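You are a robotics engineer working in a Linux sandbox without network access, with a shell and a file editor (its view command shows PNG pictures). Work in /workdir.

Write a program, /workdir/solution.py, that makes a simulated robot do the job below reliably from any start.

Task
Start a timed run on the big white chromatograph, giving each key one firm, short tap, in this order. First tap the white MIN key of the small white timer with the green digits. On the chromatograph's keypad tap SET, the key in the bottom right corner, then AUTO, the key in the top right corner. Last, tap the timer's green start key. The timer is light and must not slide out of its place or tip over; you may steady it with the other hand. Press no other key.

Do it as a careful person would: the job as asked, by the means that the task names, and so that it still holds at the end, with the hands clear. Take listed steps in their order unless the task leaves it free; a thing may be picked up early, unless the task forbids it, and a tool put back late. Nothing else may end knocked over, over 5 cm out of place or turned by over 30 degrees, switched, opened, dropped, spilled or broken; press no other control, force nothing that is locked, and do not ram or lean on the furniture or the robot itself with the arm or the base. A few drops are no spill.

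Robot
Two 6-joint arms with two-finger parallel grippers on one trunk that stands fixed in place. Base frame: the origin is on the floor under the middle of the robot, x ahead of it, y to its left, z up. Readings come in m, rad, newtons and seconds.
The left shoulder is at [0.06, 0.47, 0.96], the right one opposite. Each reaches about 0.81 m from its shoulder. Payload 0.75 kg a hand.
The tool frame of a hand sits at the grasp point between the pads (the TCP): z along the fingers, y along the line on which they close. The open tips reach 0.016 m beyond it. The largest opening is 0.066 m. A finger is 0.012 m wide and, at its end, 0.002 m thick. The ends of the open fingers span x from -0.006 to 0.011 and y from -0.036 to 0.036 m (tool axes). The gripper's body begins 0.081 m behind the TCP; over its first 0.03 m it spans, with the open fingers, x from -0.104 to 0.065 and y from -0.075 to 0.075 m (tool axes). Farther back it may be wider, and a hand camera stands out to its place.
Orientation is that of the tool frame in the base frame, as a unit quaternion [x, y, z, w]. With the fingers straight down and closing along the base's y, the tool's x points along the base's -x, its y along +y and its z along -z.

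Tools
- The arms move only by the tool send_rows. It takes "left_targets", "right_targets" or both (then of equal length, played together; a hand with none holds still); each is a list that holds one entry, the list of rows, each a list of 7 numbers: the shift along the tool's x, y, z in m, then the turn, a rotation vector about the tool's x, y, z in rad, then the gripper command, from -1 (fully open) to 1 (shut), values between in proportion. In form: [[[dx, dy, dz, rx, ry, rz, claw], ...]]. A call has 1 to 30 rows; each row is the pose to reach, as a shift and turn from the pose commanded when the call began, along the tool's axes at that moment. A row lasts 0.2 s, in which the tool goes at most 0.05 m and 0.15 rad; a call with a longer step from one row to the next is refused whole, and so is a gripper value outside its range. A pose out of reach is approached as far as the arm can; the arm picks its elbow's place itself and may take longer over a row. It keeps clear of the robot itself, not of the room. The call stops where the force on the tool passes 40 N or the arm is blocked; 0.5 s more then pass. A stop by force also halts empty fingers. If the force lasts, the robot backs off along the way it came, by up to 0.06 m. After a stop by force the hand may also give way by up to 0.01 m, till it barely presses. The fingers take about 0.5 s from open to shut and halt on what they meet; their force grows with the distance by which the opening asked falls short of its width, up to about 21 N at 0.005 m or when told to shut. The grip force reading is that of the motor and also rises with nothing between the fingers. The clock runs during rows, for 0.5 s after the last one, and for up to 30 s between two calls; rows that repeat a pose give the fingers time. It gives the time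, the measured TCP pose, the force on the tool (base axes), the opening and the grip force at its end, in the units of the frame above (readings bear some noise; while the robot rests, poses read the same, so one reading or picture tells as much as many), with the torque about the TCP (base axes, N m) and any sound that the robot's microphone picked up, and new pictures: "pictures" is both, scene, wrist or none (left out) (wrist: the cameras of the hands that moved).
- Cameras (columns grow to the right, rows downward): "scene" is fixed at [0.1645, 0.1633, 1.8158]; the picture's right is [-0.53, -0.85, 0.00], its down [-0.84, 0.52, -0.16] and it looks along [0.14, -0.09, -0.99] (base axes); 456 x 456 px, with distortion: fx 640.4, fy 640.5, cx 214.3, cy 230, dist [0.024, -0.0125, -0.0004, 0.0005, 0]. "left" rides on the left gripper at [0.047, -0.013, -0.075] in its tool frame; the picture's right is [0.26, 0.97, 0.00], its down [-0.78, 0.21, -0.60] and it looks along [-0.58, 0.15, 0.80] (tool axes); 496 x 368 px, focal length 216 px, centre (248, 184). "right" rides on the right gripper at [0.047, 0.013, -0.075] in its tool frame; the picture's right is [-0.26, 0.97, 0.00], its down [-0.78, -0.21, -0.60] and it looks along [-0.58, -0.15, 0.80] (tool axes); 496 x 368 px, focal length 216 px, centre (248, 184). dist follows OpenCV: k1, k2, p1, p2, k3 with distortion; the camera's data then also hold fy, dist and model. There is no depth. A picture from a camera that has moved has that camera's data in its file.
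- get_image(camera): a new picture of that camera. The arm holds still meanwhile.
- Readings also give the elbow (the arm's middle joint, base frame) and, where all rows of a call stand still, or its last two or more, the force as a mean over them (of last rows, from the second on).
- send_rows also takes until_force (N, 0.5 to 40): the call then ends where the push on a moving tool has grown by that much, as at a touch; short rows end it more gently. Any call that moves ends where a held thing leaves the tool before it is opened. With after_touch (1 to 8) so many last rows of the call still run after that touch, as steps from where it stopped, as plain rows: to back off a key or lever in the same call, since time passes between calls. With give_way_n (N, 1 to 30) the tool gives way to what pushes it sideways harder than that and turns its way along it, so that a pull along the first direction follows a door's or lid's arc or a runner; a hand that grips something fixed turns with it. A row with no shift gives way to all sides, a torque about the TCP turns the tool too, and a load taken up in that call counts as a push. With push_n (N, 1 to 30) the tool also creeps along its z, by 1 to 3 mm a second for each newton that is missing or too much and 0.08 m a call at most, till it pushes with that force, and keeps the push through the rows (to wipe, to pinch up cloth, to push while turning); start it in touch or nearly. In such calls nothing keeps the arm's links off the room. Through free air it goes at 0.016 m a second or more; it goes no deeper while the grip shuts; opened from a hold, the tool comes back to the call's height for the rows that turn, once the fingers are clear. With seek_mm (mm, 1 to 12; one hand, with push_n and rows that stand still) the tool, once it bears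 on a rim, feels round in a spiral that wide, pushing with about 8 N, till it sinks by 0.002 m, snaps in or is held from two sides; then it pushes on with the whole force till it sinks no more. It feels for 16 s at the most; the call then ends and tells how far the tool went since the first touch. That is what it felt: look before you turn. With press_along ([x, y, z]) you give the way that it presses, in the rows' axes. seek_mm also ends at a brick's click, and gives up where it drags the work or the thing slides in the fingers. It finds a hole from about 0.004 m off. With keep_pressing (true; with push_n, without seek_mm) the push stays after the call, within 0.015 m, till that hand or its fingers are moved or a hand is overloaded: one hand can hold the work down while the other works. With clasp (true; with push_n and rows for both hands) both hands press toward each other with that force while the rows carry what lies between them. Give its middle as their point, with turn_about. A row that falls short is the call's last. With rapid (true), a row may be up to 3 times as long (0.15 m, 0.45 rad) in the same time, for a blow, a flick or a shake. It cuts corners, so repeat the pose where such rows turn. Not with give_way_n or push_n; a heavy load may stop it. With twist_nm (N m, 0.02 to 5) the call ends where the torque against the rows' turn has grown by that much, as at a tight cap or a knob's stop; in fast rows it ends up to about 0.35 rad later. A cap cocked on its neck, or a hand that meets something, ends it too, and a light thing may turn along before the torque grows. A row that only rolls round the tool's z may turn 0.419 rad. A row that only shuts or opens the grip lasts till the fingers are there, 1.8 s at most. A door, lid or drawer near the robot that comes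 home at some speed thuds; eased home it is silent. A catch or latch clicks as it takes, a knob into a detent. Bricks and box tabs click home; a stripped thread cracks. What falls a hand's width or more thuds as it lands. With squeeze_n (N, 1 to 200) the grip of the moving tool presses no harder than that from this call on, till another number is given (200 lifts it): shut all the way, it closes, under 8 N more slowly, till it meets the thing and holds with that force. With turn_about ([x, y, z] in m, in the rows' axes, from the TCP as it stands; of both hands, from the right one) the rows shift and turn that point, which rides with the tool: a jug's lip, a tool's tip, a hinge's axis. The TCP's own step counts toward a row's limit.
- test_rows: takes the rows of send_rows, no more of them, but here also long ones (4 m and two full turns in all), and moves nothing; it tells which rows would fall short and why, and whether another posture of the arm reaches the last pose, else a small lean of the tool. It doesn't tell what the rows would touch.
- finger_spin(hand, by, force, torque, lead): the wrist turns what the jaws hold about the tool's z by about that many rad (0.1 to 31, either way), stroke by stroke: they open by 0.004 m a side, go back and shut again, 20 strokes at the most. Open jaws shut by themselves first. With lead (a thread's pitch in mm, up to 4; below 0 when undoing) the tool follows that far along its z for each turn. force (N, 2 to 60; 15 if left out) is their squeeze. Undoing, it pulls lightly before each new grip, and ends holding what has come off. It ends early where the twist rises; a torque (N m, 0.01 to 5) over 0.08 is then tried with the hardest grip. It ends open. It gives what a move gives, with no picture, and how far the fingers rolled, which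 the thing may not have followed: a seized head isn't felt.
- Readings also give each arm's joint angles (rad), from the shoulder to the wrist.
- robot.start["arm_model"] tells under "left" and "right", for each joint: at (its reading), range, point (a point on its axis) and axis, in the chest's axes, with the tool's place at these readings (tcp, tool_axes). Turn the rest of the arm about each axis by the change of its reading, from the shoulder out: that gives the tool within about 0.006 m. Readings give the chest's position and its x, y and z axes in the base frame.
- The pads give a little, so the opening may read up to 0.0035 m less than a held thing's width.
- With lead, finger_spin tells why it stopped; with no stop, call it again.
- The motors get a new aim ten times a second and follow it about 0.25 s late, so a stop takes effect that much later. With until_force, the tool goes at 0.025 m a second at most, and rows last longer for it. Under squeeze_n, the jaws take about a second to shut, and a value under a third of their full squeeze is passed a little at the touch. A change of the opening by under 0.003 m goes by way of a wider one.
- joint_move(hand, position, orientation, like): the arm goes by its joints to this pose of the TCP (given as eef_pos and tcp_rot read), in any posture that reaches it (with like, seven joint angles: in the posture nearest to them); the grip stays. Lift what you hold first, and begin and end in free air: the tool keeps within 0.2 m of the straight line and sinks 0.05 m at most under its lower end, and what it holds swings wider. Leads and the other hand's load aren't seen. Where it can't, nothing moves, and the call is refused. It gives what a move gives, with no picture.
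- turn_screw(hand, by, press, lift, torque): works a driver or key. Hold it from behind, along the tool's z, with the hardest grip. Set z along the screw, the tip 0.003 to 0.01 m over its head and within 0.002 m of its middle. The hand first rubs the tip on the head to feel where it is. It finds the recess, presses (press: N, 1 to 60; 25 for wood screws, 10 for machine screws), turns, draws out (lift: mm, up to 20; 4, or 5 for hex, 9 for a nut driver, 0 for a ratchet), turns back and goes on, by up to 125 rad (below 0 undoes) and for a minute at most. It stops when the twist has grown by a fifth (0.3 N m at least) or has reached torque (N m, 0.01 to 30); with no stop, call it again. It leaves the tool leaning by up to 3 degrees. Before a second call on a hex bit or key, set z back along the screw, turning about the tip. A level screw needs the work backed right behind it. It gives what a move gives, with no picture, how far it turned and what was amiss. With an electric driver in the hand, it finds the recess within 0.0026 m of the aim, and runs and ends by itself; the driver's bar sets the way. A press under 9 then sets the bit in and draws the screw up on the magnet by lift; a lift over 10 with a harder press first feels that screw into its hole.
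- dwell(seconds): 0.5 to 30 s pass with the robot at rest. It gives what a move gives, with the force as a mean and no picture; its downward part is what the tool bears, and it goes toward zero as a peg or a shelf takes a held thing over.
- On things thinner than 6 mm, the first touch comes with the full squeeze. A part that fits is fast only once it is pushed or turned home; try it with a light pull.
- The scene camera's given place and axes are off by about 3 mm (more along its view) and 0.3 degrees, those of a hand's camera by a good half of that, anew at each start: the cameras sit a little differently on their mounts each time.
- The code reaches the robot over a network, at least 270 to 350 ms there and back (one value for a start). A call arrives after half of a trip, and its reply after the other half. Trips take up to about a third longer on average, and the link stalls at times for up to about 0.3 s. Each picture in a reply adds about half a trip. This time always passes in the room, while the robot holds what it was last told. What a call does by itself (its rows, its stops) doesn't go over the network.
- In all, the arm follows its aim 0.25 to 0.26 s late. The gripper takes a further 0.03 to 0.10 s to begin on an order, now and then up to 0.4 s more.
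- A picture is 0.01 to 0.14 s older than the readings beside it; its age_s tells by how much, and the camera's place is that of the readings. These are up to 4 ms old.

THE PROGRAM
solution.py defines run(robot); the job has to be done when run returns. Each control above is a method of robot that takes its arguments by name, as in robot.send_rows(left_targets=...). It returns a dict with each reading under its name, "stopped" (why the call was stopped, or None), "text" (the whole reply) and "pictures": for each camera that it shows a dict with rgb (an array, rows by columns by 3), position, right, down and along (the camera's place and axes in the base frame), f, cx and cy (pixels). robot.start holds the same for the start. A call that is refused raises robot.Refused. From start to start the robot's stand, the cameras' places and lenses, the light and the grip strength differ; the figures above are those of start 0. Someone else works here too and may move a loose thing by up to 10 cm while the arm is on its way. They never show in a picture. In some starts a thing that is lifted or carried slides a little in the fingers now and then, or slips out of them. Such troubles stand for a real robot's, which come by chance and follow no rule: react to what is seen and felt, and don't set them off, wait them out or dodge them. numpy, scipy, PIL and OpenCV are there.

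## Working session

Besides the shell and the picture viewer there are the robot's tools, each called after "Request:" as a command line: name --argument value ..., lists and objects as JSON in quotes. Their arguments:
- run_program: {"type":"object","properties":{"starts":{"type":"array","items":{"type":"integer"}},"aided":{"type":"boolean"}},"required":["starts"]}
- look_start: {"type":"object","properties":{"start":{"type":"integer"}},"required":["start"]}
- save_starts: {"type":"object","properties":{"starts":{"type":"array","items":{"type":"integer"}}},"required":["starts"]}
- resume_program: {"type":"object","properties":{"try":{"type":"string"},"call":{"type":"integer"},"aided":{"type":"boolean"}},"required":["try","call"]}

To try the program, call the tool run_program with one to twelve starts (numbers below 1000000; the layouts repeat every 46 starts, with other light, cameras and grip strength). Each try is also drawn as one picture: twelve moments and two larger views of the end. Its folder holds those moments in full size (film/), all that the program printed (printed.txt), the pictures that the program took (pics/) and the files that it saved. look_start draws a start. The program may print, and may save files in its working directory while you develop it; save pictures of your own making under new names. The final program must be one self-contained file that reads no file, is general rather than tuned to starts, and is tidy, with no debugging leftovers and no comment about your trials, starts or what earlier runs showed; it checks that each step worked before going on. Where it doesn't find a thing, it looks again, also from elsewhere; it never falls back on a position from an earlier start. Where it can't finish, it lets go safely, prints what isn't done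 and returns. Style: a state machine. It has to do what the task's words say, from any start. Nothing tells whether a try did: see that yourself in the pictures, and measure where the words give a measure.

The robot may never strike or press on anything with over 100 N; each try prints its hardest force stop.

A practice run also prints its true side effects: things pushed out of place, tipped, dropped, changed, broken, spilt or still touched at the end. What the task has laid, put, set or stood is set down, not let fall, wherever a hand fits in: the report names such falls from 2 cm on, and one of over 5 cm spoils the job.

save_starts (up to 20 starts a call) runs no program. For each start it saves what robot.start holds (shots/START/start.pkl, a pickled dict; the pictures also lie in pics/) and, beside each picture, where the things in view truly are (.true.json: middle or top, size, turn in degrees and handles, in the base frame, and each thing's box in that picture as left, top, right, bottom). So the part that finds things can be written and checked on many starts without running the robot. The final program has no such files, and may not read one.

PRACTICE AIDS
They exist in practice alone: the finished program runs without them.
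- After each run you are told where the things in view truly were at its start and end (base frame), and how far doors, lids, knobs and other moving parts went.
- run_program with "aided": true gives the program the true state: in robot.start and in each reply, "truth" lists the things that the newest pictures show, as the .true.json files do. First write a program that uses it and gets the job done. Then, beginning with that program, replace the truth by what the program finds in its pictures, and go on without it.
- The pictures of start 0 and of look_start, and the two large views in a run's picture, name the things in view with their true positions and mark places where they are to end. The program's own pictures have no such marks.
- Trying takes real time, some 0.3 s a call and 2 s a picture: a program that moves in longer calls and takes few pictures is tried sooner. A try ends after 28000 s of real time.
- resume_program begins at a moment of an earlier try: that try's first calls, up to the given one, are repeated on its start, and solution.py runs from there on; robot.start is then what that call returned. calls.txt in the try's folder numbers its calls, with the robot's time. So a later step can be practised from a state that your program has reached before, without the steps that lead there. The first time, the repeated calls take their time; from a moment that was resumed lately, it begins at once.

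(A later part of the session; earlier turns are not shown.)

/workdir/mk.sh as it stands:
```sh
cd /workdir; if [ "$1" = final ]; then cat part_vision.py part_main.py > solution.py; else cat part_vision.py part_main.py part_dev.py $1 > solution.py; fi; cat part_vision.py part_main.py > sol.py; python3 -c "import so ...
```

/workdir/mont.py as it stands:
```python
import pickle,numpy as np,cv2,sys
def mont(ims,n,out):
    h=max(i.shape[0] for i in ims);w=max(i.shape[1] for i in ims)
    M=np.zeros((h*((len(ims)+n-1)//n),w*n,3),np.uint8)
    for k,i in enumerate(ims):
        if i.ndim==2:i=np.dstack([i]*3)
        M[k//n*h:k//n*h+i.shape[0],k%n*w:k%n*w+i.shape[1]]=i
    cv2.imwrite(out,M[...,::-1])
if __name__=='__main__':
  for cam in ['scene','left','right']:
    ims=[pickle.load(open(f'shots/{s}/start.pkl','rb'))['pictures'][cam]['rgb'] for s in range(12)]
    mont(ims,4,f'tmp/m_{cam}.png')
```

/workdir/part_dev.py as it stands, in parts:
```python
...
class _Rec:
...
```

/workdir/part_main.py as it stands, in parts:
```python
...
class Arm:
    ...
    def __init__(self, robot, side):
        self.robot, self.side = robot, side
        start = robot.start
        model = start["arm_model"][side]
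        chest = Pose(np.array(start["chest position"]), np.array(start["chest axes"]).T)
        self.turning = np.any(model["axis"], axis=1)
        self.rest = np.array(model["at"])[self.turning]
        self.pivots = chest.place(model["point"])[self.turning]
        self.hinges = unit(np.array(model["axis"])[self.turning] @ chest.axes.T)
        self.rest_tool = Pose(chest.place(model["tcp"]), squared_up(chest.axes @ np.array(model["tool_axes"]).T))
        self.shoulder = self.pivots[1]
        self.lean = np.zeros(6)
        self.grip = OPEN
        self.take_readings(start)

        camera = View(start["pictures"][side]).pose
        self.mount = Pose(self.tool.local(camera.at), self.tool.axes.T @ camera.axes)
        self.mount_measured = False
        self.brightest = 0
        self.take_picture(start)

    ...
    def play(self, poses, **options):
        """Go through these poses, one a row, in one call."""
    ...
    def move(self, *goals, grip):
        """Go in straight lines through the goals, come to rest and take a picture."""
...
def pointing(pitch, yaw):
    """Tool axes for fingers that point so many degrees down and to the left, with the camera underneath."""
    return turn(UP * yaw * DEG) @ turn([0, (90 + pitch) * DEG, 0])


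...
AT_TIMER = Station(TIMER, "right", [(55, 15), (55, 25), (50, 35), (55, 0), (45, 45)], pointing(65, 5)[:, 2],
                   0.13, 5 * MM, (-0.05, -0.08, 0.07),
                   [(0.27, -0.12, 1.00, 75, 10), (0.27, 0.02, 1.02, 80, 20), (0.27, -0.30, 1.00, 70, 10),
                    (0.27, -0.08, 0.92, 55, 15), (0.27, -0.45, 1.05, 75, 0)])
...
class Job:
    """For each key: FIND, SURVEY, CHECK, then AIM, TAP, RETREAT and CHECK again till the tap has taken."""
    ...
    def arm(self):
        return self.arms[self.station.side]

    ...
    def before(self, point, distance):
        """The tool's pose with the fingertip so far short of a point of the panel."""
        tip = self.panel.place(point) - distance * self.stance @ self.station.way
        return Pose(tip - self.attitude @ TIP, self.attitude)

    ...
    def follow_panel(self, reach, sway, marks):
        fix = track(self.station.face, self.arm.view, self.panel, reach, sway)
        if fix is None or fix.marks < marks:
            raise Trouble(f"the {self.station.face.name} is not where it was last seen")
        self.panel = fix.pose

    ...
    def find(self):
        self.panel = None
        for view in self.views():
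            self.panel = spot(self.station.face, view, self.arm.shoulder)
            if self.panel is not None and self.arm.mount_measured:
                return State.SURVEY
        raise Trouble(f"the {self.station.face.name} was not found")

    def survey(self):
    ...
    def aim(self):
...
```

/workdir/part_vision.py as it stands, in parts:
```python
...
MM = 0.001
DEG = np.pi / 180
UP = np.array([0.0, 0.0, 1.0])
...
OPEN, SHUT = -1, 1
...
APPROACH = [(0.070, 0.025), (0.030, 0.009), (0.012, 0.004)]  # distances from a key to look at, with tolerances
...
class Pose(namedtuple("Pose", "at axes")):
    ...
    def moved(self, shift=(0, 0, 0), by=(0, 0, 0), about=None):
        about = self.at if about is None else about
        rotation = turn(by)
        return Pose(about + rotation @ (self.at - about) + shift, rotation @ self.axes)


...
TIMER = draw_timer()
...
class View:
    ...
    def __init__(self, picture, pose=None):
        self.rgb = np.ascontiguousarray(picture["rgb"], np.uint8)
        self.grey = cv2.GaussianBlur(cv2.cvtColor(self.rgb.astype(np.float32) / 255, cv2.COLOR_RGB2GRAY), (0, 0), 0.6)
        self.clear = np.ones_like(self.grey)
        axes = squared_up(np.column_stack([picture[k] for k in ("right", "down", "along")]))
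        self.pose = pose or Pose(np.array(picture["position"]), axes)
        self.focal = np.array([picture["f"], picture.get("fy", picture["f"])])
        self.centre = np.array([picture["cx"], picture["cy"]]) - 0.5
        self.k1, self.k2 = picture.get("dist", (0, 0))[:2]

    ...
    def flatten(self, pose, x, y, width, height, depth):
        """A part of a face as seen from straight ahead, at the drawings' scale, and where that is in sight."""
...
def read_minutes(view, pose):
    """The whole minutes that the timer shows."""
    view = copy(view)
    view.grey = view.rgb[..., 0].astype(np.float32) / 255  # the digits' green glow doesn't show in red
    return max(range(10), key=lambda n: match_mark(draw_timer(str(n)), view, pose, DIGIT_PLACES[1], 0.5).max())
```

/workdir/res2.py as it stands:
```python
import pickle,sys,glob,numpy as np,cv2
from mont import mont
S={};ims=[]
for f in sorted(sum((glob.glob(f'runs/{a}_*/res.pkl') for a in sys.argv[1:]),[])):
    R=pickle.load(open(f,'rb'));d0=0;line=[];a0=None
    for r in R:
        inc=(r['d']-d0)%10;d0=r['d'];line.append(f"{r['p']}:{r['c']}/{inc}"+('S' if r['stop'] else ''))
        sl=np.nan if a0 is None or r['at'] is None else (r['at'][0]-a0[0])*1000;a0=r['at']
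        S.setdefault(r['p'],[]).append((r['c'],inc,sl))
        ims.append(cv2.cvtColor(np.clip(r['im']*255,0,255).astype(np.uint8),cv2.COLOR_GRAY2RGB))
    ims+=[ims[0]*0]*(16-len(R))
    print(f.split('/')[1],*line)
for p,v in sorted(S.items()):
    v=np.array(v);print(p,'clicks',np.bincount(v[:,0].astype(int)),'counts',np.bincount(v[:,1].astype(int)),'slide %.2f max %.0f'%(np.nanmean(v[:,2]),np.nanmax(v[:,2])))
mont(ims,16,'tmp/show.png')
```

Request:
run_program --starts '[1,2,9,3,5]' --aided true

```text
start 1: the program ran to its end; ended at 140 s after 66 calls; force stops 0; side effects: none; picture: runs/013_start1/film.png
truly, at the start (base frame, m): timer min key middle [0.551, -0.05, 0.738], slid to -0.0 (shut 0.0, open 0.002); set key on the white chromatograph middle [0.482, 0.138, 0.837], slid to -0.0 (shut 0.0, open 0.002); auto key on the white chromatograph middle [0.482, 0.138, 1.017], slid to -0.0 (shut 0.0, open 0.002); timer start key middle [0.551, -0.08, 0.738], slid to -0.0 (shut 0.0, open 0.002); stop key on the white chromatograph middle [0.482, 0.184, 1.017], slid to -0.0 (shut 0.0, open 0.002); start key on the white chromatograph middle [0.482, 0.23, 1.017], slid to -0.0 (shut 0.0, open 0.002); cool key on the white chromatograph middle [0.482, 0.184, 0.981], slid to -0.0 (shut 0.0, open 0.002); heat key on the white chromatograph middle [0.482, 0.23, 0.981], slid to -0.0 (shut 0.0, open 0.002); ignite key on the white chromatograph middle [0.482, 0.138, 0.981], slid to -0.0 (shut 0.0, open 0.002); eight key on the white chromatograph middle [0.482, 0.184, 0.945], slid to -0.0 (shut 0.0, open 0.002); seven key on the white chromatograph middle [0.482, 0.23, 0.945], slid to -0.0 (shut 0.0, open 0.002); nine key on the white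 chromatograph middle [0.482, 0.138, 0.945], slid to -0.0 (shut 0.0, open 0.002); five key on the white chromatograph middle [0.482, 0.184, 0.909], slid to -0.0 (shut 0.0, open 0.002); four key on the white chromatograph middle [0.482, 0.23, 0.909], slid to -0.0 (shut 0.0, open 0.002); six key on the white chromatograph middle [0.482, 0.138, 0.909], slid to -0.0 (shut 0.0, open 0.002); sampler carousel middle [0.59, 0.185, 1.214], turned to 0.0 degrees (shut 0.0, open 360.0)
truly, at the end (base frame, m): timer min key middle [0.554, -0.049, 0.738], slid to -0.0 (shut 0.0, open 0.002); set key on the white chromatograph middle [0.482, 0.138, 0.837], slid to -0.0 (shut 0.0, open 0.002); auto key on the white chromatograph middle [0.482, 0.138, 1.017], slid to -0.0 (shut 0.0, open 0.002); timer start key middle [0.553, -0.079, 0.738], slid to -0.0 (shut 0.0, open 0.002); timer clear key middle [0.552, -0.109, 0.738], slid to -0.0 (shut 0.0, open 0.002); bench timer middle [0.577, -0.08, 0.737], turned -92.0 degrees; space key on the keyboard middle [0.651, -0.111, 0.728], slid to -0.0 (shut 0.0, open 0.003); left alt key on the keyboard middle [0.652, -0.026, 0.728], slid to -0.0 (shut 0.0, open 0.003); left fn key on the keyboard middle [0.653, -0.001, 0.728], slid to -0.0 (shut 0.0, open 0.003); v key on the keyboard middle [0.672, -0.075, 0.728], slid to -0.0 (shut 0.0, open 0.003); b key on the keyboard middle [0.672, -0.096, 0.728], slid to -0.0 (shut 0.0, open 0.003); c key on the keyboard middle [0.672, -0.055, 0.728], slid to -0.0 (shut 0.0, open 0.003); n key on the keyboard middle [0.671, -0.116, 0.728], slid to -0.0 (shut 0.0, open 0.003); x key on the keyboard middle [0.673, -0.034, 0.728], slid to -0.0 (shut 0.0, open 0.003); m key on the keyboard middle [0.671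, -0.137, 0.728], slid to -0.0 (shut 0.0, open 0.003); z key on the keyboard middle [0.673, -0.014, 0.728], slid to -0.0 (shut 0.0, open 0.003)
truly, parts that move: timer min key slides from 0 (shut) to 2 (open) mm: -0 at the start, -0 to -0 on the way, -0 at the end; set key on the white chromatograph slides from 0 (shut) to 2 (open) mm: -0 at the start, -0 to -0 on the way, -0 at the end; auto key on the white chromatograph slides from 0 (shut) to 2 (open) mm: -0 at the start, -0 to -0 on the way, -0 at the end; timer start key slides from 0 (shut) to 2 (open) mm: -0 at the start, -0 to -0 on the way, -0 at the end; stop key on the white chromatograph slides from 0 (shut) to 2 (open) mm: -0 at the start, -0 to -0 on the way, -0 at the end; start key on the white chromatograph slides from 0 (shut) to 2 (open) mm: -0 at the start, -0 to -0 on the way, -0 at the end; cool key on the white chromatograph slides from 0 (shut) to 2 (open) mm: -0 at the start, -0 to -0 on the way, -0 at the end; heat key on the white chromatograph slides from 0 (shut) to 2 (open) mm: -0 at the start, -0 to -0 on the way, -0 at the end

start 2: the program ran to its end; ended at 134 s after 66 calls; force stops 1, the hardest at 40 N; side effects: none; picture: runs/013_start2/film.png
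truly, at the start (base frame, m): timer min key middle [0.501, -0.05, 0.738], slid to -0.0 (shut 0.0, open 0.002); set key on the white chromatograph middle [0.432, 0.138, 0.837], slid to -0.0 (shut 0.0, open 0.002); auto key on the white chromatograph middle [0.432, 0.138, 1.017], slid to -0.0 (shut 0.0, open 0.002); timer start key middle [0.501, -0.08, 0.738], slid to -0.0 (shut 0.0, open 0.002); start key on the white chromatograph middle [0.432, 0.23, 1.017], slid to -0.0 (shut 0.0, open 0.002); stop key on the white chromatograph middle [0.432, 0.184, 1.017], slid to -0.0 (shut 0.0, open 0.002); heat key on the white chromatograph middle [0.432, 0.23, 0.981], slid to -0.0 (shut 0.0, open 0.002); cool key on the white chromatograph middle [0.432, 0.184, 0.981], slid to -0.0 (shut 0.0, open 0.002); ignite key on the white chromatograph middle [0.432, 0.138, 0.981], slid to -0.0 (shut 0.0, open 0.002); seven key on the white chromatograph middle [0.432, 0.23, 0.945], slid to -0.0 (shut 0.0, open 0.002); eight key on the white chromatograph middle [0.432, 0.184, 0.945], slid to -0.0 (shut 0.0, open 0.002); nine key on the white chromatograph middle [0.432, 0.138, 0.945], slid to -0.0 (shut 0.0, open 0.002); wash vial middle [0.505, 0.15, 1.223], turned -91.0 degrees; four key on the white chromatograph middle [0.432, 0.23, 0.909], slid to -0.0 (shut 0.0, open 0.002); five key on the white chromatograph middle [0.432, 0.184, 0.909], slid to -0.0 (shut 0.0, open 0.002); six key on the white chromatograph middle [0.432, 0.138, 0.909], slid to -0.0 (shut 0.0, open 0.002)
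truly, at the end (base frame, m): timer min key middle [0.505, -0.055, 0.738], slid to -0.0 (shut 0.0, open 0.002); set key on the white chromatograph middle [0.432, 0.138, 0.837], slid to -0.0 (shut 0.0, open 0.002); auto key on the white chromatograph middle [0.432, 0.138, 1.017], slid to -0.0 (shut 0.0, open 0.002); timer start key middle [0.504, -0.085, 0.738], slid to -0.0 (shut 0.0, open 0.002); timer clear key middle [0.503, -0.115, 0.738], slid to -0.0 (shut 0.0, open 0.002); bench timer middle [0.528, -0.085, 0.737], turned -92.0 degrees; space key on the keyboard middle [0.601, -0.111, 0.728], slid to -0.0 (shut 0.0, open 0.003); left alt key on the keyboard middle [0.603, -0.026, 0.728], slid to -0.0 (shut 0.0, open 0.003); v key on the keyboard middle [0.622, -0.075, 0.728], slid to -0.0 (shut 0.0, open 0.003); left fn key on the keyboard middle [0.603, -0.001, 0.728], slid to -0.0 (shut 0.0, open 0.003); b key on the keyboard middle [0.622, -0.096, 0.728], slid to -0.0 (shut 0.0, open 0.003); c key on the keyboard middle [0.623, -0.055, 0.728], slid to -0.0 (shut 0.0, open 0.003); n key on the keyboard middle [0.622, -0.116, 0.728], slid to -0.0 (shut 0.0, open 0.003); x key on the keyboard middle [0.623, -0.034, 0.728], slid to -0.0 (shut 0.0, open 0.003); start key on the white chromatograph middle [0.432, 0.23, 1.017], slid to -0.0 (shut 0.0, open 0.002); m key on the keyboard middle [0.621, -0.137, 0.728], slid to -0.0 (shut 0.0, open 0.003)
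truly, parts that move: timer min key slides from 0 (shut) to 2 (open) mm: -0 at the start, -0 to 1.2 on the way, -0 at the end; set key on the white chromatograph slides from 0 (shut) to 2 (open) mm: -0 at the start, -0 to -0 on the way, -0 at the end; auto key on the white chromatograph slides from 0 (shut) to 2 (open) mm: -0 at the start, -0 to -0 on the way, -0 at the end; timer start key slides from 0 (shut) to 2 (open) mm: -0 at the start, -0 to -0 on the way, -0 at the end; start key on the white chromatograph slides from 0 (shut) to 2 (open) mm: -0 at the start, -0 to -0 on the way, -0 at the end; stop key on the white chromatograph slides from 0 (shut) to 2 (open) mm: -0 at the start, -0 to -0 on the way, -0 at the end; heat key on the white chromatograph slides from 0 (shut) to 2 (open) mm: -0 at the start, -0 to -0 on the way, -0 at the end; cool key on the white chromatograph slides from 0 (shut) to 2 (open) mm: -0 at the start, -0 to -0 on the way, -0 at the end

start 9: the program ran to its end; ended at 144 s after 68 calls; force stops 0; side effects: none; picture: runs/013_start9/film.png
truly, at the start (base frame, m): timer min key middle [0.501, 0.0, 0.738], slid to -0.0 (shut 0.0, open 0.002); set key on the white chromatograph middle [0.432, 0.188, 0.837], slid to -0.0 (shut 0.0, open 0.002); auto key on the white chromatograph middle [0.432, 0.188, 1.017], slid to -0.0 (shut 0.0, open 0.002); timer start key middle [0.501, -0.03, 0.738], slid to -0.0 (shut 0.0, open 0.002); start key on the white chromatograph middle [0.432, 0.28, 1.017], slid to -0.0 (shut 0.0, open 0.002); stop key on the white chromatograph middle [0.432, 0.234, 1.017], slid to -0.0 (shut 0.0, open 0.002); wash vial middle [0.505, 0.2, 1.223], turned -91.0 degrees; heat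 key on the white chromatograph middle [0.432, 0.28, 0.981], slid to -0.0 (shut 0.0, open 0.002); disc tray middle [0.502, -0.573, 1.04], slid to 0.0 (shut 0.0, open 0.145); cool key on the white chromatograph middle [0.432, 0.234, 0.981], slid to -0.0 (shut 0.0, open 0.002); sampler carousel middle [0.54, 0.235, 1.214], turned to 0.0 degrees (shut 0.0, open 360.0); ignite key on the white chromatograph middle [0.432, 0.188, 0.981], slid to -0.0 (shut 0.0, open 0.002); seven key on the white chromatograph middle [0.432, 0.28, 0.945], slid to -0.0 (shut 0.0, open 0.002); eight key on the white chromatograph middle [0.432, 0.234, 0.945], slid to -0.0 (shut 0.0, open 0.002); nine key on the white chromatograph middle [0.432, 0.188, 0.945], slid to -0.0 (shut 0.0, open 0.002); four key on the white chromatograph middle [0.432, 0.28, 0.909], slid to -0.0 (shut 0.0, open 0.002)
truly, at the end (base frame, m): timer min key middle [0.505, 0.002, 0.738], slid to -0.0 (shut 0.0, open 0.002); set key on the white chromatograph middle [0.432, 0.188, 0.837], slid to -0.0 (shut 0.0, open 0.002); auto key on the white chromatograph middle [0.432, 0.188, 1.017], slid to -0.0 (shut 0.0, open 0.002); timer start key middle [0.503, -0.028, 0.738], slid to -0.0 (shut 0.0, open 0.002); timer clear key middle [0.502, -0.058, 0.738], slid to -0.0 (shut 0.0, open 0.002); bench timer middle [0.527, -0.029, 0.737], turned -93.0 degrees; space key on the keyboard middle [0.601, -0.061, 0.728], slid to -0.0 (shut 0.0, open 0.003); left alt key on the keyboard middle [0.603, 0.024, 0.728], slid to -0.0 (shut 0.0, open 0.003); left fn key on the keyboard middle [0.603, 0.05, 0.728], slid to -0.0 (shut 0.0, open 0.003); v key on the keyboard middle [0.622, -0.025, 0.728], slid to -0.0 (shut 0.0, open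 0.003); c key on the keyboard middle [0.623, -0.005, 0.728], slid to -0.0 (shut 0.0, open 0.003); b key on the keyboard middle [0.622, -0.046, 0.728], slid to -0.0 (shut 0.0, open 0.003); x key on the keyboard middle [0.623, 0.016, 0.728], slid to -0.0 (shut 0.0, open 0.003); n key on the keyboard middle [0.622, -0.066, 0.728], slid to -0.0 (shut 0.0, open 0.003); z key on the keyboard middle [0.623, 0.036, 0.728], slid to -0.0 (shut 0.0, open 0.003); left ctrl key on the keyboard middle [0.604, 0.078, 0.728], slid to -0.0 (shut 0.0, open 0.003)
truly, parts that move: timer min key slides from 0 (shut) to 2 (open) mm: -0 at the start, -0 to -0 on the way, -0 at the end; set key on the white chromatograph slides from 0 (shut) to 2 (open) mm: -0 at the start, -0 to -0 on the way, -0 at the end; auto key on the white chromatograph slides from 0 (shut) to 2 (open) mm: -0 at the start, -0 to -0 on the way, -0 at the end; timer start key slides from 0 (shut) to 2 (open) mm: -0 at the start, -0 to -0 on the way, -0 at the end; start key on the white chromatograph slides from 0 (shut) to 2 (open) mm: -0 at the start, -0 to -0 on the way, -0 at the end; stop key on the white chromatograph slides from 0 (shut) to 2 (open) mm: -0 at the start, -0 to -0 on the way, -0 at the end; heat key on the white chromatograph slides from 0 (shut) to 2 (open) mm: -0 at the start, -0 to -0 on the way, -0 at the end; disc tray slides from 0 (shut) to 145 (open) mm: 0 at the start, 0 to 0 on the way, 0 at the end

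start 3: the program ran to its end; ended at 140 s after 66 calls; force stops 0; side effects: none; picture: runs/013_start3/film.png
truly, at the start (base frame, m): timer min key middle [0.501, 0.0, 0.738], slid to -0.0 (shut 0.0, open 0.002); set key on the white chromatograph middle [0.432, 0.188, 0.837], slid to -0.0 (shut 0.0, open 0.002); auto key on the white chromatograph middle [0.432, 0.188, 1.017], slid to -0.0 (shut 0.0, open 0.002); timer start key middle [0.501, -0.03, 0.738], slid to -0.0 (shut 0.0, open 0.002); start key on the white chromatograph middle [0.432, 0.28, 1.017], slid to -0.0 (shut 0.0, open 0.002); stop key on the white chromatograph middle [0.432, 0.234, 1.017], slid to -0.0 (shut 0.0, open 0.002); heat key on the white chromatograph middle [0.432, 0.28, 0.981], slid to -0.0 (shut 0.0, open 0.002); cool key on the white chromatograph middle [0.432, 0.234, 0.981], slid to -0.0 (shut 0.0, open 0.002); ignite key on the white chromatograph middle [0.432, 0.188, 0.981], slid to -0.0 (shut 0.0, open 0.002); seven key on the white chromatograph middle [0.432, 0.28, 0.945], slid to -0.0 (shut 0.0, open 0.002); eight key on the white chromatograph middle [0.432, 0.234, 0.945], slid to -0.0 (shut 0.0, open 0.002); nine key on the white chromatograph middle [0.432, 0.188, 0.945], slid to -0.0 (shut 0.0, open 0.002); sampler carousel middle [0.54, 0.235, 1.214], turned to 0.0 degrees (shut 0.0, open 360.0); four key on the white chromatograph middle [0.432, 0.28, 0.909], slid to -0.0 (shut 0.0, open 0.002); five key on the white chromatograph middle [0.432, 0.234, 0.909], slid to -0.0 (shut 0.0, open 0.002); six key on the white chromatograph middle [0.432, 0.188, 0.909], slid to -0.0 (shut 0.0, open 0.002)
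truly, at the end (base frame, m): timer min key middle [0.505, 0.002, 0.738], slid to -0.0 (shut 0.0, open 0.002); set key on the white chromatograph middle [0.432, 0.188, 0.837], slid to -0.0 (shut 0.0, open 0.002); auto key on the white chromatograph middle [0.432, 0.188, 1.017], slid to -0.0 (shut 0.0, open 0.002); timer start key middle [0.503, -0.028, 0.738], slid to -0.0 (shut 0.0, open 0.002); timer clear key middle [0.502, -0.058, 0.738], slid to -0.0 (shut 0.0, open 0.002); bench timer middle [0.527, -0.03, 0.737], turned -93.0 degrees; start key on the white chromatograph middle [0.432, 0.28, 1.017], slid to -0.0 (shut 0.0, open 0.002); stop key on the white chromatograph middle [0.432, 0.234, 1.017], slid to -0.0 (shut 0.0, open 0.002); space key on the keyboard middle [0.601, -0.061, 0.728], slid to -0.0 (shut 0.0, open 0.003); left alt key on the keyboard middle [0.602, 0.024, 0.728], slid to -0.0 (shut 0.0, open 0.003); left fn key on the keyboard middle [0.603, 0.049, 0.728], slid to -0.0 (shut 0.0, open 0.003); heat key on the white chromatograph middle [0.432, 0.28, 0.981], slid to -0.0 (shut 0.0, open 0.002); cool key on the white chromatograph middle [0.432, 0.234, 0.981], slid to -0.0 (shut 0.0, open 0.002); v key on the keyboard middle [0.622, -0.025, 0.728], slid to -0.0 (shut 0.0, open 0.003); c key on the keyboard middle [0.622, -0.005, 0.728], slid to -0.0 (shut 0.0, open 0.003); b key on the keyboard middle [0.622, -0.046, 0.728], slid to -0.0 (shut 0.0, open 0.003)
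truly, parts that move: timer min key slides from 0 (shut) to 2 (open) mm: -0 at the start, -0 to -0 on the way, -0 at the end; set key on the white chromatograph slides from 0 (shut) to 2 (open) mm: -0 at the start, -0 to -0 on the way, -0 at the end; auto key on the white chromatograph slides from 0 (shut) to 2 (open) mm: -0 at the start, -0 to -0 on the way, -0 at the end; timer start key slides from 0 (shut) to 2 (open) mm: -0 at the start, -0 to -0 on the way, -0 at the end; start key on the white chromatograph slides from 0 (shut) to 2 (open) mm: -0 at the start, -0 to -0 on the way, -0 at the end; stop key on the white chromatograph slides from 0 (shut) to 2 (open) mm: -0 at the start, -0 to -0 on the way, -0 at the end; heat key on the white chromatograph slides from 0 (shut) to 2 (open) mm: -0 at the start, -0 to -0 on the way, -0 at the end; cool key on the white chromatograph slides from 0 (shut) to 2 (open) mm: -0 at the start, -0 to -0 on the way, -0 at the end

start 5: the program ran to its end; ended at 137 s after 66 calls; force stops 0; side effects: none; picture: runs/013_start5/film.png
truly, at the start (base frame, m): timer min key middle [0.501, -0.05, 0.738], slid to -0.0 (shut 0.0, open 0.002); set key on the white chromatograph middle [0.432, 0.138, 0.837], slid to -0.0 (shut 0.0, open 0.002); auto key on the white chromatograph middle [0.432, 0.138, 1.017], slid to -0.0 (shut 0.0, open 0.002); timer start key middle [0.501, -0.08, 0.738], slid to -0.0 (shut 0.0, open 0.002); stop key on the white chromatograph middle [0.432, 0.184, 1.017], slid to -0.0 (shut 0.0, open 0.002); start key on the white chromatograph middle [0.432, 0.23, 1.017], slid to -0.0 (shut 0.0, open 0.002); cool key on the white chromatograph middle [0.432, 0.184, 0.981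], slid to -0.0 (shut 0.0, open 0.002); heat key on the white chromatograph middle [0.432, 0.23, 0.981], slid to -0.0 (shut 0.0, open 0.002); ignite key on the white chromatograph middle [0.432, 0.138, 0.981], slid to -0.0 (shut 0.0, open 0.002); eight key on the white chromatograph middle [0.432, 0.184, 0.945], slid to -0.0 (shut 0.0, open 0.002); seven key on the white chromatograph middle [0.432, 0.23, 0.945], slid to -0.0 (shut 0.0, open 0.002); nine key on the white chromatograph middle [0.432, 0.138, 0.945], slid to -0.0 (shut 0.0, open 0.002); five key on the white chromatograph middle [0.432, 0.184, 0.909], slid to -0.0 (shut 0.0, open 0.002); four key on the white chromatograph middle [0.432, 0.23, 0.909], slid to -0.0 (shut 0.0, open 0.002); six key on the white chromatograph middle [0.432, 0.138, 0.909], slid to -0.0 (shut 0.0, open 0.002); sampler carousel middle [0.54, 0.185, 1.214], turned to 0.0 degrees (shut 0.0, open 360.0)
truly, at the end (base frame, m): timer min key middle [0.505, -0.048, 0.738], slid to -0.0 (shut 0.0, open 0.002); set key on the white chromatograph middle [0.432, 0.138, 0.837], slid to -0.0 (shut 0.0, open 0.002); auto key on the white chromatograph middle [0.432, 0.138, 1.017], slid to -0.0 (shut 0.0, open 0.002); timer start key middle [0.503, -0.078, 0.738], slid to -0.0 (shut 0.0, open 0.002); timer clear key middle [0.502, -0.108, 0.738], slid to -0.0 (shut 0.0, open 0.002); bench timer middle [0.527, -0.079, 0.737], turned -93.0 degrees; space key on the keyboard middle [0.601, -0.111, 0.728], slid to -0.0 (shut 0.0, open 0.003); left alt key on the keyboard middle [0.602, -0.026, 0.728], slid to -0.0 (shut 0.0, open 0.003); left fn key on the keyboard middle [0.603, -0.001, 0.728], slid to -0.0 (shut 0.0, open 0.003); stop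 key on the white chromatograph middle [0.432, 0.184, 1.017], slid to -0.0 (shut 0.0, open 0.002); v key on the keyboard middle [0.622, -0.075, 0.728], slid to -0.0 (shut 0.0, open 0.003); start key on the white chromatograph middle [0.432, 0.23, 1.017], slid to -0.0 (shut 0.0, open 0.002); c key on the keyboard middle [0.622, -0.055, 0.728], slid to -0.0 (shut 0.0, open 0.003); b key on the keyboard middle [0.622, -0.096, 0.728], slid to -0.0 (shut 0.0, open 0.003); x key on the keyboard middle [0.623, -0.034, 0.728], slid to -0.0 (shut 0.0, open 0.003); n key on the keyboard middle [0.621, -0.116, 0.728], slid to -0.0 (shut 0.0, open 0.003)
truly, parts that move: timer min key slides from 0 (shut) to 2 (open) mm: -0 at the start, -0 to -0 on the way, -0 at the end; set key on the white chromatograph slides from 0 (shut) to 2 (open) mm: -0 at the start, -0 to -0 on the way, -0 at the end; auto key on the white chromatograph slides from 0 (shut) to 2 (open) mm: -0 at the start, -0 to -0 on the way, -0 at the end; timer start key slides from 0 (shut) to 2 (open) mm: -0 at the start, -0 to -0 on the way, -0 at the end; stop key on the white chromatograph slides from 0 (shut) to 2 (open) mm: -0 at the start, -0 to -0 on the way, -0 at the end; start key on the white chromatograph slides from 0 (shut) to 2 (open) mm: -0 at the start, -0 to -0 on the way, -0 at the end; cool key on the white chromatograph slides from 0 (shut) to 2 (open) mm: -0 at the start, -0 to -0 on the way, -0 at the end; heat key on the white chromatograph slides from 0 (shut) to 2 (open) mm: -0 at the start, -0 to -0 on the way, -0 at the end
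```

```bash
cd /workdir && python3 res2.py 013
```

```text
013_start1 F2:2/1 F4:1/1 F3:1/1 F1:1/1 F2:2/2 F4:2/2 F3:1/1 F1:2/1 F2:2/1 F4:2/1 F3:0/1 F1:2/1 F2:2/1 F4:2/1 F3:1/1 F1:1/1
013_start2 F1:1/1 F2:2/1 F4:1/1 F3:2/1 F1:1/1 F2:1/1 F4:1/1 F3:1/1 F1:4/1S F2:1/1 F4:1/1 F3:1/1 F1:1/1 F2:2/1 F4:2/2 F3:2/1
013_start3 F2:2/1 F4:1/1 F3:1/1 F1:1/1 F2:2/1 F4:1/1 F3:1/1 F1:2/2 F2:2/1 F4:2/1 F3:1/1 F1:1/1 F2:2/1 F4:1/1 F3:1/1 F1:2/1
013_start5 F2:2/1 F4:1/1 F3:1/1 F1:1/1 F2:2/1 F4:1/1 F3:1/1 F1:2/1 F2:1/1 F4:2/1 F3:2/1 F1:2/1 F2:1/1 F4:1/2 F3:1/1 F1:1/2
013_start9 F2:1/1 F4:2/2 F3:0/1 F1:2/1 F2:2/1 F4:2/1 F3:2/1 F1:2/1 F2:1/1 F4:1/1 F3:1/1 F1:2/1 F2:1/1 F4:1/1 F3:1/1 F1:1/1
F1 clicks [ 0 10  9  0  1] counts [ 0 18  2] slide -0.16 max 1
F2 clicks [ 0  7 13] counts [ 0 19  1] slide 0.63 max 2
F3 clicks [ 2 14  4] counts [ 0 20] slide 0.10 max 1
F4 clicks [ 0 12  8] counts [ 0 16  4] slide 0.45 max 1
```

```bash
cd /workdir && cat > x2.py <<'E'

def run(robot):
    r=_Rec(robot);res=[]
    PROF={'A':(45,[-5,-5],1),'B':(57,[-5,-5],1),'C':(68,[-5,-5],1),'D':(45,[4,0,-2,-4,-4],1),'E':(57,[5,-10],0),'F':(68,[5,-10],0),'G':(45,[5,-10],0)}
    seed=int(abs(robot.start['pictures']['scene']['position'][0])*1e4)
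    try:
        j=Job(r);kn='timer min key'
        j.find();j.survey()
        key=TIMER.keys['MIN'];B=lambda d:j.before(key,d*MM)
        APPROACH[:]=APPROACH[1:]
        def T(o): return ([t for t in o.get('truth') or [] if t['name']==kn] or [{}])[0]
        def C(o): return (o.get('heard') or '').count('click')
        def look():
            j.station=AT_TIMER
            j.arm.move(j.before(key+[.015,0,0],0.075),grip=OPEN);j.follow_panel(15,3*DEG,3)
            return read_minutes(j.arm.view,j.panel),j.arm.view.flatten(j.panel,-11,-20,22,18,0)[0]
        look()
        for n in range(42):
            name=list(PROF)[(n+seed)%len(PROF)];way,p,split=PROF[name]
            j.station=AT_TIMER._replace(way=pointing(way,0)[:,2])
            j.aim();j.attitude=j.arm.tool.axes
            out=[B(d).moved(by=-0.05*UP,about=j.arm.shoulder) for d in (p[-1]+3,15)];now=co=None
            if split:
                o=j.arm.play([B(d) for d in p]);now=T(o).get('now');o2=j.arm.play(out);co=C(o2)
            else: o=o2=j.arm.play([B(d) for d in p]+out)
            d,im=look()
            res.append(dict(p=name,c=C(o),co=co,now=now,stop=o['stopped'] or o2['stopped'],d=d,im=im,at=T(r.log[-1][2]).get('centre')))
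    except Exception: print(_tb.format_exc()[-200:])
    finally: _pk.dump(res,open('res.pkl','wb'))
E
sh mk.sh x2.py; cat > res2.py <<'E'
import pickle,sys,glob,numpy as np,cv2
S={}
for f in sorted(sum((glob.glob(f'runs/{a}_*/res.pkl') for a in sys.argv[1:]),[])):
    R=pickle.load(open(f,'rb'));d0=0;line=[]
    for r in R:
        r['inc']=inc=(r['d']-d0)%10;d0=r['d']
        if inc!=1 or r['stop']: line.append(f"{r['p']}:{r['c']}+{r['co']}/{inc}@{r['now']}"+('S' if r['stop'] else ''))
        S.setdefault(r['p'],[]).append(r)
    print(f.split('/')[1],len(R),*line,'x',[round((r['at'][0]-R[0]['at'][0])*1000) for r in R[:8]+R[-1:]])
for p,v in sorted(S.items()):
    print(p,'in',np.bincount([r['c'] for r in v]),'out',np.bincount([r['co'] or 0 for r in v]),'counts',np.bincount([r['inc'] for r in v]),'shallow',[round(r['now']*1e4) for r in v if r['now'] is not None and r['now']<.00195])
E
```

```text
(no output)
```

Request:
run_program --starts '[1,5,9]' --aided true

```text
start 1: the program ran to its end; ended at 156 s after 79 calls; force stops 2, the hardest at 40 N; side effects: timer was pushed out of place; run list was pushed out of place; picture: runs/014_start1/film.png
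truly, at the start (base frame, m): timer min key middle [0.551, -0.05, 0.738], slid to -0.0 (shut 0.0, open 0.002); set key on the white chromatograph middle [0.482, 0.138, 0.837], slid to -0.0 (shut 0.0, open 0.002); auto key on the white chromatograph middle [0.482, 0.138, 1.017], slid to -0.0 (shut 0.0, open 0.002); timer start key middle [0.551, -0.08, 0.738], slid to -0.0 (shut 0.0, open 0.002); stop key on the white chromatograph middle [0.482, 0.184, 1.017], slid to -0.0 (shut 0.0, open 0.002); start key on the white chromatograph middle [0.482, 0.23, 1.017], slid to -0.0 (shut 0.0, open 0.002); cool key on the white chromatograph middle [0.482, 0.184, 0.981], slid to -0.0 (shut 0.0, open 0.002); heat key on the white chromatograph middle [0.482, 0.23, 0.981], slid to -0.0 (shut 0.0, open 0.002); ignite key on the white chromatograph middle [0.482, 0.138, 0.981], slid to -0.0 (shut 0.0, open 0.002); eight key on the white chromatograph middle [0.482, 0.184, 0.945], slid to -0.0 (shut 0.0, open 0.002); seven key on the white chromatograph middle [0.482, 0.23, 0.945], slid to -0.0 (shut 0.0, open 0.002); nine key on the white chromatograph middle [0.482, 0.138, 0.945], slid to -0.0 (shut 0.0, open 0.002); five key on the white chromatograph middle [0.482, 0.184, 0.909], slid to -0.0 (shut 0.0, open 0.002); four key on the white chromatograph middle [0.482, 0.23, 0.909], slid to -0.0 (shut 0.0, open 0.002); six key on the white chromatograph middle [0.482, 0.138, 0.909], slid to -0.0 (shut 0.0, open 0.002); sampler carousel middle [0.59, 0.185, 1.214], turned to 0.0 degrees (shut 0.0, open 360.0)
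truly, at the end (base frame, m): timer min key middle [0.568, -0.162, 0.738], slid to -0.0 (shut 0.0, open 0.002); set key on the white chromatograph middle [0.482, 0.138, 0.837], slid to -0.0 (shut 0.0, open 0.002); auto key on the white chromatograph middle [0.482, 0.138, 1.017], slid to -0.0 (shut 0.0, open 0.002); timer start key middle [0.567, -0.192, 0.738], slid to -0.0 (shut 0.0, open 0.002); bench timer middle [0.591, -0.193, 0.737], turned -92.0 degrees; timer clear key middle [0.566, -0.222, 0.738], slid to -0.0 (shut 0.0, open 0.002); right alt key on the keyboard middle [0.665, -0.196, 0.728], slid to -0.0 (shut 0.0, open 0.003); right fn key on the keyboard middle [0.663, -0.221, 0.728], slid to -0.0 (shut 0.0, open 0.003); space key on the keyboard middle [0.67, -0.111, 0.728], slid to -0.0 (shut 0.0, open 0.003); full stop key on the keyboard middle [0.687, -0.179, 0.728], slid to -0.0 (shut 0.0, open 0.003); comma key on the keyboard middle [0.688, -0.159, 0.728], slid to -0.0 (shut 0.0, open 0.003); right ctrl key on the keyboard middle [0.662, -0.25, 0.728], slid to -0.0 (shut 0.0, open 0.003); slash key on the keyboard middle [0.685, -0.2, 0.728], slid to -0.0 (shut 0.0, open 0.003); m key on the keyboard middle [0.689, -0.138, 0.728], slid to -0.0 (shut 0.0, open 0.003); n key on the keyboard middle [0.691, -0.118, 0.728], slid to -0.0 (shut 0.0, open 0.003); right shift key on the keyboard middle [0.683, -0.238, 0.728], slid to -0.0 (shut 0.0, open 0.003)
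truly, parts that move: timer min key slides from 0 (shut) to 2 (open) mm: -0 at the start, -0 to 2 on the way, -0 at the end; set key on the white chromatograph slides from 0 (shut) to 2 (open) mm: -0 at the start, -0 to -0 on the way, -0 at the end; auto key on the white chromatograph slides from 0 (shut) to 2 (open) mm: -0 at the start, -0 to -0 on the way, -0 at the end; timer start key slides from 0 (shut) to 2 (open) mm: -0 at the start, -0 to 0.2 on the way, -0 at the end; stop key on the white chromatograph slides from 0 (shut) to 2 (open) mm: -0 at the start, -0 to -0 on the way, -0 at the end; start key on the white chromatograph slides from 0 (shut) to 2 (open) mm: -0 at the start, -0 to -0 on the way, -0 at the end; cool key on the white chromatograph slides from 0 (shut) to 2 (open) mm: -0 at the start, -0 to -0 on the way, -0 at the end; heat key on the white chromatograph slides from 0 (shut) to 2 (open) mm: -0 at the start, -0 to -0 on the way, -0 at the end
^^^^^^^^^^
  File "solution.py", line 592, in follow_panel
    raise Trouble(f"the {self.station.face.name} is not where it was last seen")
<run_path>.Trouble: the timer is not where it was last seen

start 5: the program ran to its end; ended at 157 s after 79 calls; force stops 4, the hardest at 40 N; side effects: timer was pushed out of place; timer start is still touched; picture: runs/014_start5/film.png
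truly, at the start (base frame, m): timer min key middle [0.501, -0.05, 0.738], slid to -0.0 (shut 0.0, open 0.002); set key on the white chromatograph middle [0.432, 0.138, 0.837], slid to -0.0 (shut 0.0, open 0.002); auto key on the white chromatograph middle [0.432, 0.138, 1.017], slid to -0.0 (shut 0.0, open 0.002); timer start key middle [0.501, -0.08, 0.738], slid to -0.0 (shut 0.0, open 0.002); stop key on the white chromatograph middle [0.432, 0.184, 1.017], slid to -0.0 (shut 0.0, open 0.002); start key on the white chromatograph middle [0.432, 0.23, 1.017], slid to -0.0 (shut 0.0, open 0.002); cool key on the white chromatograph middle [0.432, 0.184, 0.981], slid to -0.0 (shut 0.0, open 0.002); heat key on the white chromatograph middle [0.432, 0.23, 0.981], slid to -0.0 (shut 0.0, open 0.002); ignite key on the white chromatograph middle [0.432, 0.138, 0.981], slid to -0.0 (shut 0.0, open 0.002); eight key on the white chromatograph middle [0.432, 0.184, 0.945], slid to -0.0 (shut 0.0, open 0.002); seven key on the white chromatograph middle [0.432, 0.23, 0.945], slid to -0.0 (shut 0.0, open 0.002); nine key on the white chromatograph middle [0.432, 0.138, 0.945], slid to -0.0 (shut 0.0, open 0.002); five key on the white chromatograph middle [0.432, 0.184, 0.909], slid to -0.0 (shut 0.0, open 0.002); four key on the white chromatograph middle [0.432, 0.23, 0.909], slid to -0.0 (shut 0.0, open 0.002); six key on the white chromatograph middle [0.432, 0.138, 0.909], slid to -0.0 (shut 0.0, open 0.002); sampler carousel middle [0.54, 0.185, 1.214], turned to 0.0 degrees (shut 0.0, open 360.0)
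truly, at the end (base frame, m): timer min key middle [0.525, -0.124, 0.738], slid to -0.0 (shut 0.0, open 0.002); set key on the white chromatograph middle [0.432, 0.138, 0.837], slid to -0.0 (shut 0.0, open 0.002); auto key on the white chromatograph middle [0.432, 0.138, 1.017], slid to -0.0 (shut 0.0, open 0.002); timer start key middle [0.523, -0.154, 0.737], slid to 0.0006 (shut 0.0, open 0.002); bench timer middle [0.546, -0.156, 0.737], turned -95.0 degrees; timer clear key middle [0.52, -0.184, 0.738], slid to -0.0 (shut 0.0, open 0.002); space key on the keyboard middle [0.623, -0.109, 0.728], slid to -0.0 (shut 0.0, open 0.003); comma key on the keyboard middle [0.639, -0.157, 0.728], slid to -0.0 (shut 0.0, open 0.003); m key on the keyboard middle [0.641, -0.137, 0.728], slid to -0.0 (shut 0.0, open 0.003); right fn key on the keyboard middle [0.613, -0.219, 0.728], slid to -0.0 (shut 0.0, open 0.003); full stop key on the keyboard middle [0.638, -0.177, 0.728], slid to -0.0 (shut 0.0, open 0.003); n key on the keyboard middle [0.643, -0.116, 0.728], slid to -0.0 (shut 0.0, open 0.003); slash key on the keyboard middle [0.636, -0.198, 0.728], slid to -0.0 (shut 0.0, open 0.003); b key on the keyboard middle [0.645, -0.096, 0.728], slid to -0.0 (shut 0.0, open 0.003); right ctrl key on the keyboard middle [0.611, -0.247, 0.728], slid to -0.0 (shut 0.0, open 0.003); k key on the keyboard middle [0.661, -0.149, 0.728], slid to -0.0 (shut 0.0, open 0.003)
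truly, parts that move: timer min key slides from 0 (shut) to 2 (open) mm: -0 at the start, -0 to 2 on the way, -0 at the end; set key on the white chromatograph slides from 0 (shut) to 2 (open) mm: -0 at the start, -0 to -0 on the way, -0 at the end; auto key on the white chromatograph slides from 0 (shut) to 2 (open) mm: -0 at the start, -0 to -0 on the way, -0 at the end; timer start key slides from 0 (shut) to 2 (open) mm: -0 at the start, -0 to 2 on the way, 0.6 at the end; stop key on the white chromatograph slides from 0 (shut) to 2 (open) mm: -0 at the start, -0 to -0 on the way, -0 at the end; start key on the white chromatograph slides from 0 (shut) to 2 (open) mm: -0 at the start, -0 to -0 on the way, -0 at the end; cool key on the white chromatograph slides from 0 (shut) to 2 (open) mm: -0 at the start, -0 to -0 on the way, -0 at the end; heat key on the white chromatograph slides from 0 (shut) to 2 (open) mm: -0 at the start, -0 to -0 on the way, -0 at the end
h>.Trouble: the right arm was stopped: stopped in row 2 (right hand): the force on the tool passed its limit at 40 N (the readings are from after the stop); the commanded pose is now the measured one

start 9: the program ran to its end; ended at 174 s after 88 calls; force stops 7, the hardest at 40 N; side effects: timer was pushed out of place; timer min is still touched; picture: runs/014_start9/film.png
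truly, at the start (base frame, m): timer min key middle [0.501, 0.0, 0.738], slid to -0.0 (shut 0.0, open 0.002); set key on the white chromatograph middle [0.432, 0.188, 0.837], slid to -0.0 (shut 0.0, open 0.002); auto key on the white chromatograph middle [0.432, 0.188, 1.017], slid to -0.0 (shut 0.0, open 0.002); timer start key middle [0.501, -0.03, 0.738], slid to -0.0 (shut 0.0, open 0.002); start key on the white chromatograph middle [0.432, 0.28, 1.017], slid to -0.0 (shut 0.0, open 0.002); stop key on the white chromatograph middle [0.432, 0.234, 1.017], slid to -0.0 (shut 0.0, open 0.002); wash vial middle [0.505, 0.2, 1.223], turned -91.0 degrees; heat key on the white chromatograph middle [0.432, 0.28, 0.981], slid to -0.0 (shut 0.0, open 0.002); disc tray middle [0.502, -0.573, 1.04], slid to 0.0 (shut 0.0, open 0.145); cool key on the white chromatograph middle [0.432, 0.234, 0.981], slid to -0.0 (shut 0.0, open 0.002); sampler carousel middle [0.54, 0.235, 1.214], turned to 0.0 degrees (shut 0.0, open 360.0); ignite key on the white chromatograph middle [0.432, 0.188, 0.981], slid to -0.0 (shut 0.0, open 0.002); seven key on the white chromatograph middle [0.432, 0.28, 0.945], slid to -0.0 (shut 0.0, open 0.002); eight key on the white chromatograph middle [0.432, 0.234, 0.945], slid to -0.0 (shut 0.0, open 0.002); nine key on the white chromatograph middle [0.432, 0.188, 0.945], slid to -0.0 (shut 0.0, open 0.002); four key on the white chromatograph middle [0.432, 0.28, 0.909], slid to -0.0 (shut 0.0, open 0.002)
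truly, at the end (base frame, m): timer min key middle [0.524, -0.097, 0.737], slid to 0.0006 (shut 0.0, open 0.002); set key on the white chromatograph middle [0.432, 0.188, 0.837], slid to -0.0 (shut 0.0, open 0.002); auto key on the white chromatograph middle [0.432, 0.188, 1.017], slid to -0.0 (shut 0.0, open 0.002); timer start key middle [0.521, -0.127, 0.738], slid to -0.0 (shut 0.0, open 0.002); bench timer middle [0.544, -0.129, 0.737], turned -95.0 degrees; timer clear key middle [0.518, -0.156, 0.738], slid to -0.0 (shut 0.0, open 0.002); right alt key on the keyboard middle [0.616, -0.145, 0.728], slid to -0.0 (shut 0.0, open 0.003); space key on the keyboard middle [0.623, -0.061, 0.728], slid to -0.0 (shut 0.0, open 0.003); right fn key on the keyboard middle [0.614, -0.171, 0.728], slid to -0.0 (shut 0.0, open 0.003); m key on the keyboard middle [0.641, -0.088, 0.728], slid to -0.0 (shut 0.0, open 0.003); n key on the keyboard middle [0.643, -0.068, 0.728], slid to -0.0 (shut 0.0, open 0.003); slash key on the keyboard middle [0.636, -0.149, 0.728], slid to -0.0 (shut 0.0, open 0.003); b key on the keyboard middle [0.645, -0.047, 0.728], slid to -0.0 (shut 0.0, open 0.003); right ctrl key on the keyboard middle [0.611, -0.199, 0.728], slid to -0.0 (shut 0.0, open 0.003); k key on the keyboard middle [0.661, -0.1, 0.728], slid to -0.0 (shut 0.0, open 0.003); l key on the keyboard middle [0.659, -0.12, 0.728], slid to -0.0 (shut 0.0, open 0.003)
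truly, parts that move: timer min key slides from 0 (shut) to 2 (open) mm: -0 at the start, -0 to 2 on the way, 0.6 at the end; set key on the white chromatograph slides from 0 (shut) to 2 (open) mm: -0 at the start, -0 to -0 on the way, -0 at the end; auto key on the white chromatograph slides from 0 (shut) to 2 (open) mm: -0 at the start, -0 to -0 on the way, -0 at the end; timer start key slides from 0 (shut) to 2 (open) mm: -0 at the start, -0 to 1.1 on the way, -0 at the end; start key on the white chromatograph slides from 0 (shut) to 2 (open) mm: -0 at the start, -0 to -0 on the way, -0 at the end; stop key on the white chromatograph slides from 0 (shut) to 2 (open) mm: -0 at the start, -0 to -0 on the way, -0 at the end; heat key on the white chromatograph slides from 0 (shut) to 2 (open) mm: -0 at the start, -0 to -0 on the way, -0 at the end; disc tray slides from 0 (shut) to 145 (open) mm: 0 at the start, 0 to 0 on the way, 0 at the end
h>.Trouble: the right arm was stopped: stopped in row 2 (right hand): the force on the tool passed its limit at 40 N (the readings are from after the stop); the commanded pose is now the measured one
```

```bash
cd /workdir && python3 res2.py 014
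```

```text
014_start1 16 C:1+4/0@0.002S F:4+None/0@None B:1+4/0@0.002 C:1+3/2@0.002S D:1+4/0@0.002 E:4+None/0@None x [0, 1, 1, 3, 4, 12, 13, 16, 12]
014_start5 16 D:2+4/0@0.002 E:4+None/0@None F:4+None/0@None G:4+None/2@None A:2+4/0@0.002 G:4+None/1@NoneS B:1+4/0@0.002S C:2+4/0@0.002 x [0, 2, 3, 2, 7, 14, 18, 18, 18]
014_start9 17 G:4+None/0@NoneS A:1+4/0@0.002 B:1+4/0@0.002 C:2+4/0@0.002 D:1+4/2@0.002 G:4+None/1@NoneS A:1+4/0@0.002 C:1+4/0@0.002S D:1+4/0@0.002 A:2+4/9@0.002S B:1+4/0@0.002S x [0, 4, 1, 6, 6, 16, 20, 20, 18]
A in [0 5 2] out [0 0 0 0 7] counts [3 3 0 0 0 0 0 0 0 1] shallow []
B in [0 7 1] out [0 0 0 1 7] counts [4 4] shallow []
C in [0 4 3] out [0 0 0 1 6] counts [4 2 1] shallow []
D in [0 6 1] out [0 0 0 0 7] counts [3 3 1] shallow [19]
E in [0 0 0 1 6] out [7] counts [2 5] shallow []
F in [0 0 0 0 6] out [6] counts [2 4] shallow []
G in [0 0 0 0 7] out [7] counts [1 5 1] shallow []
```

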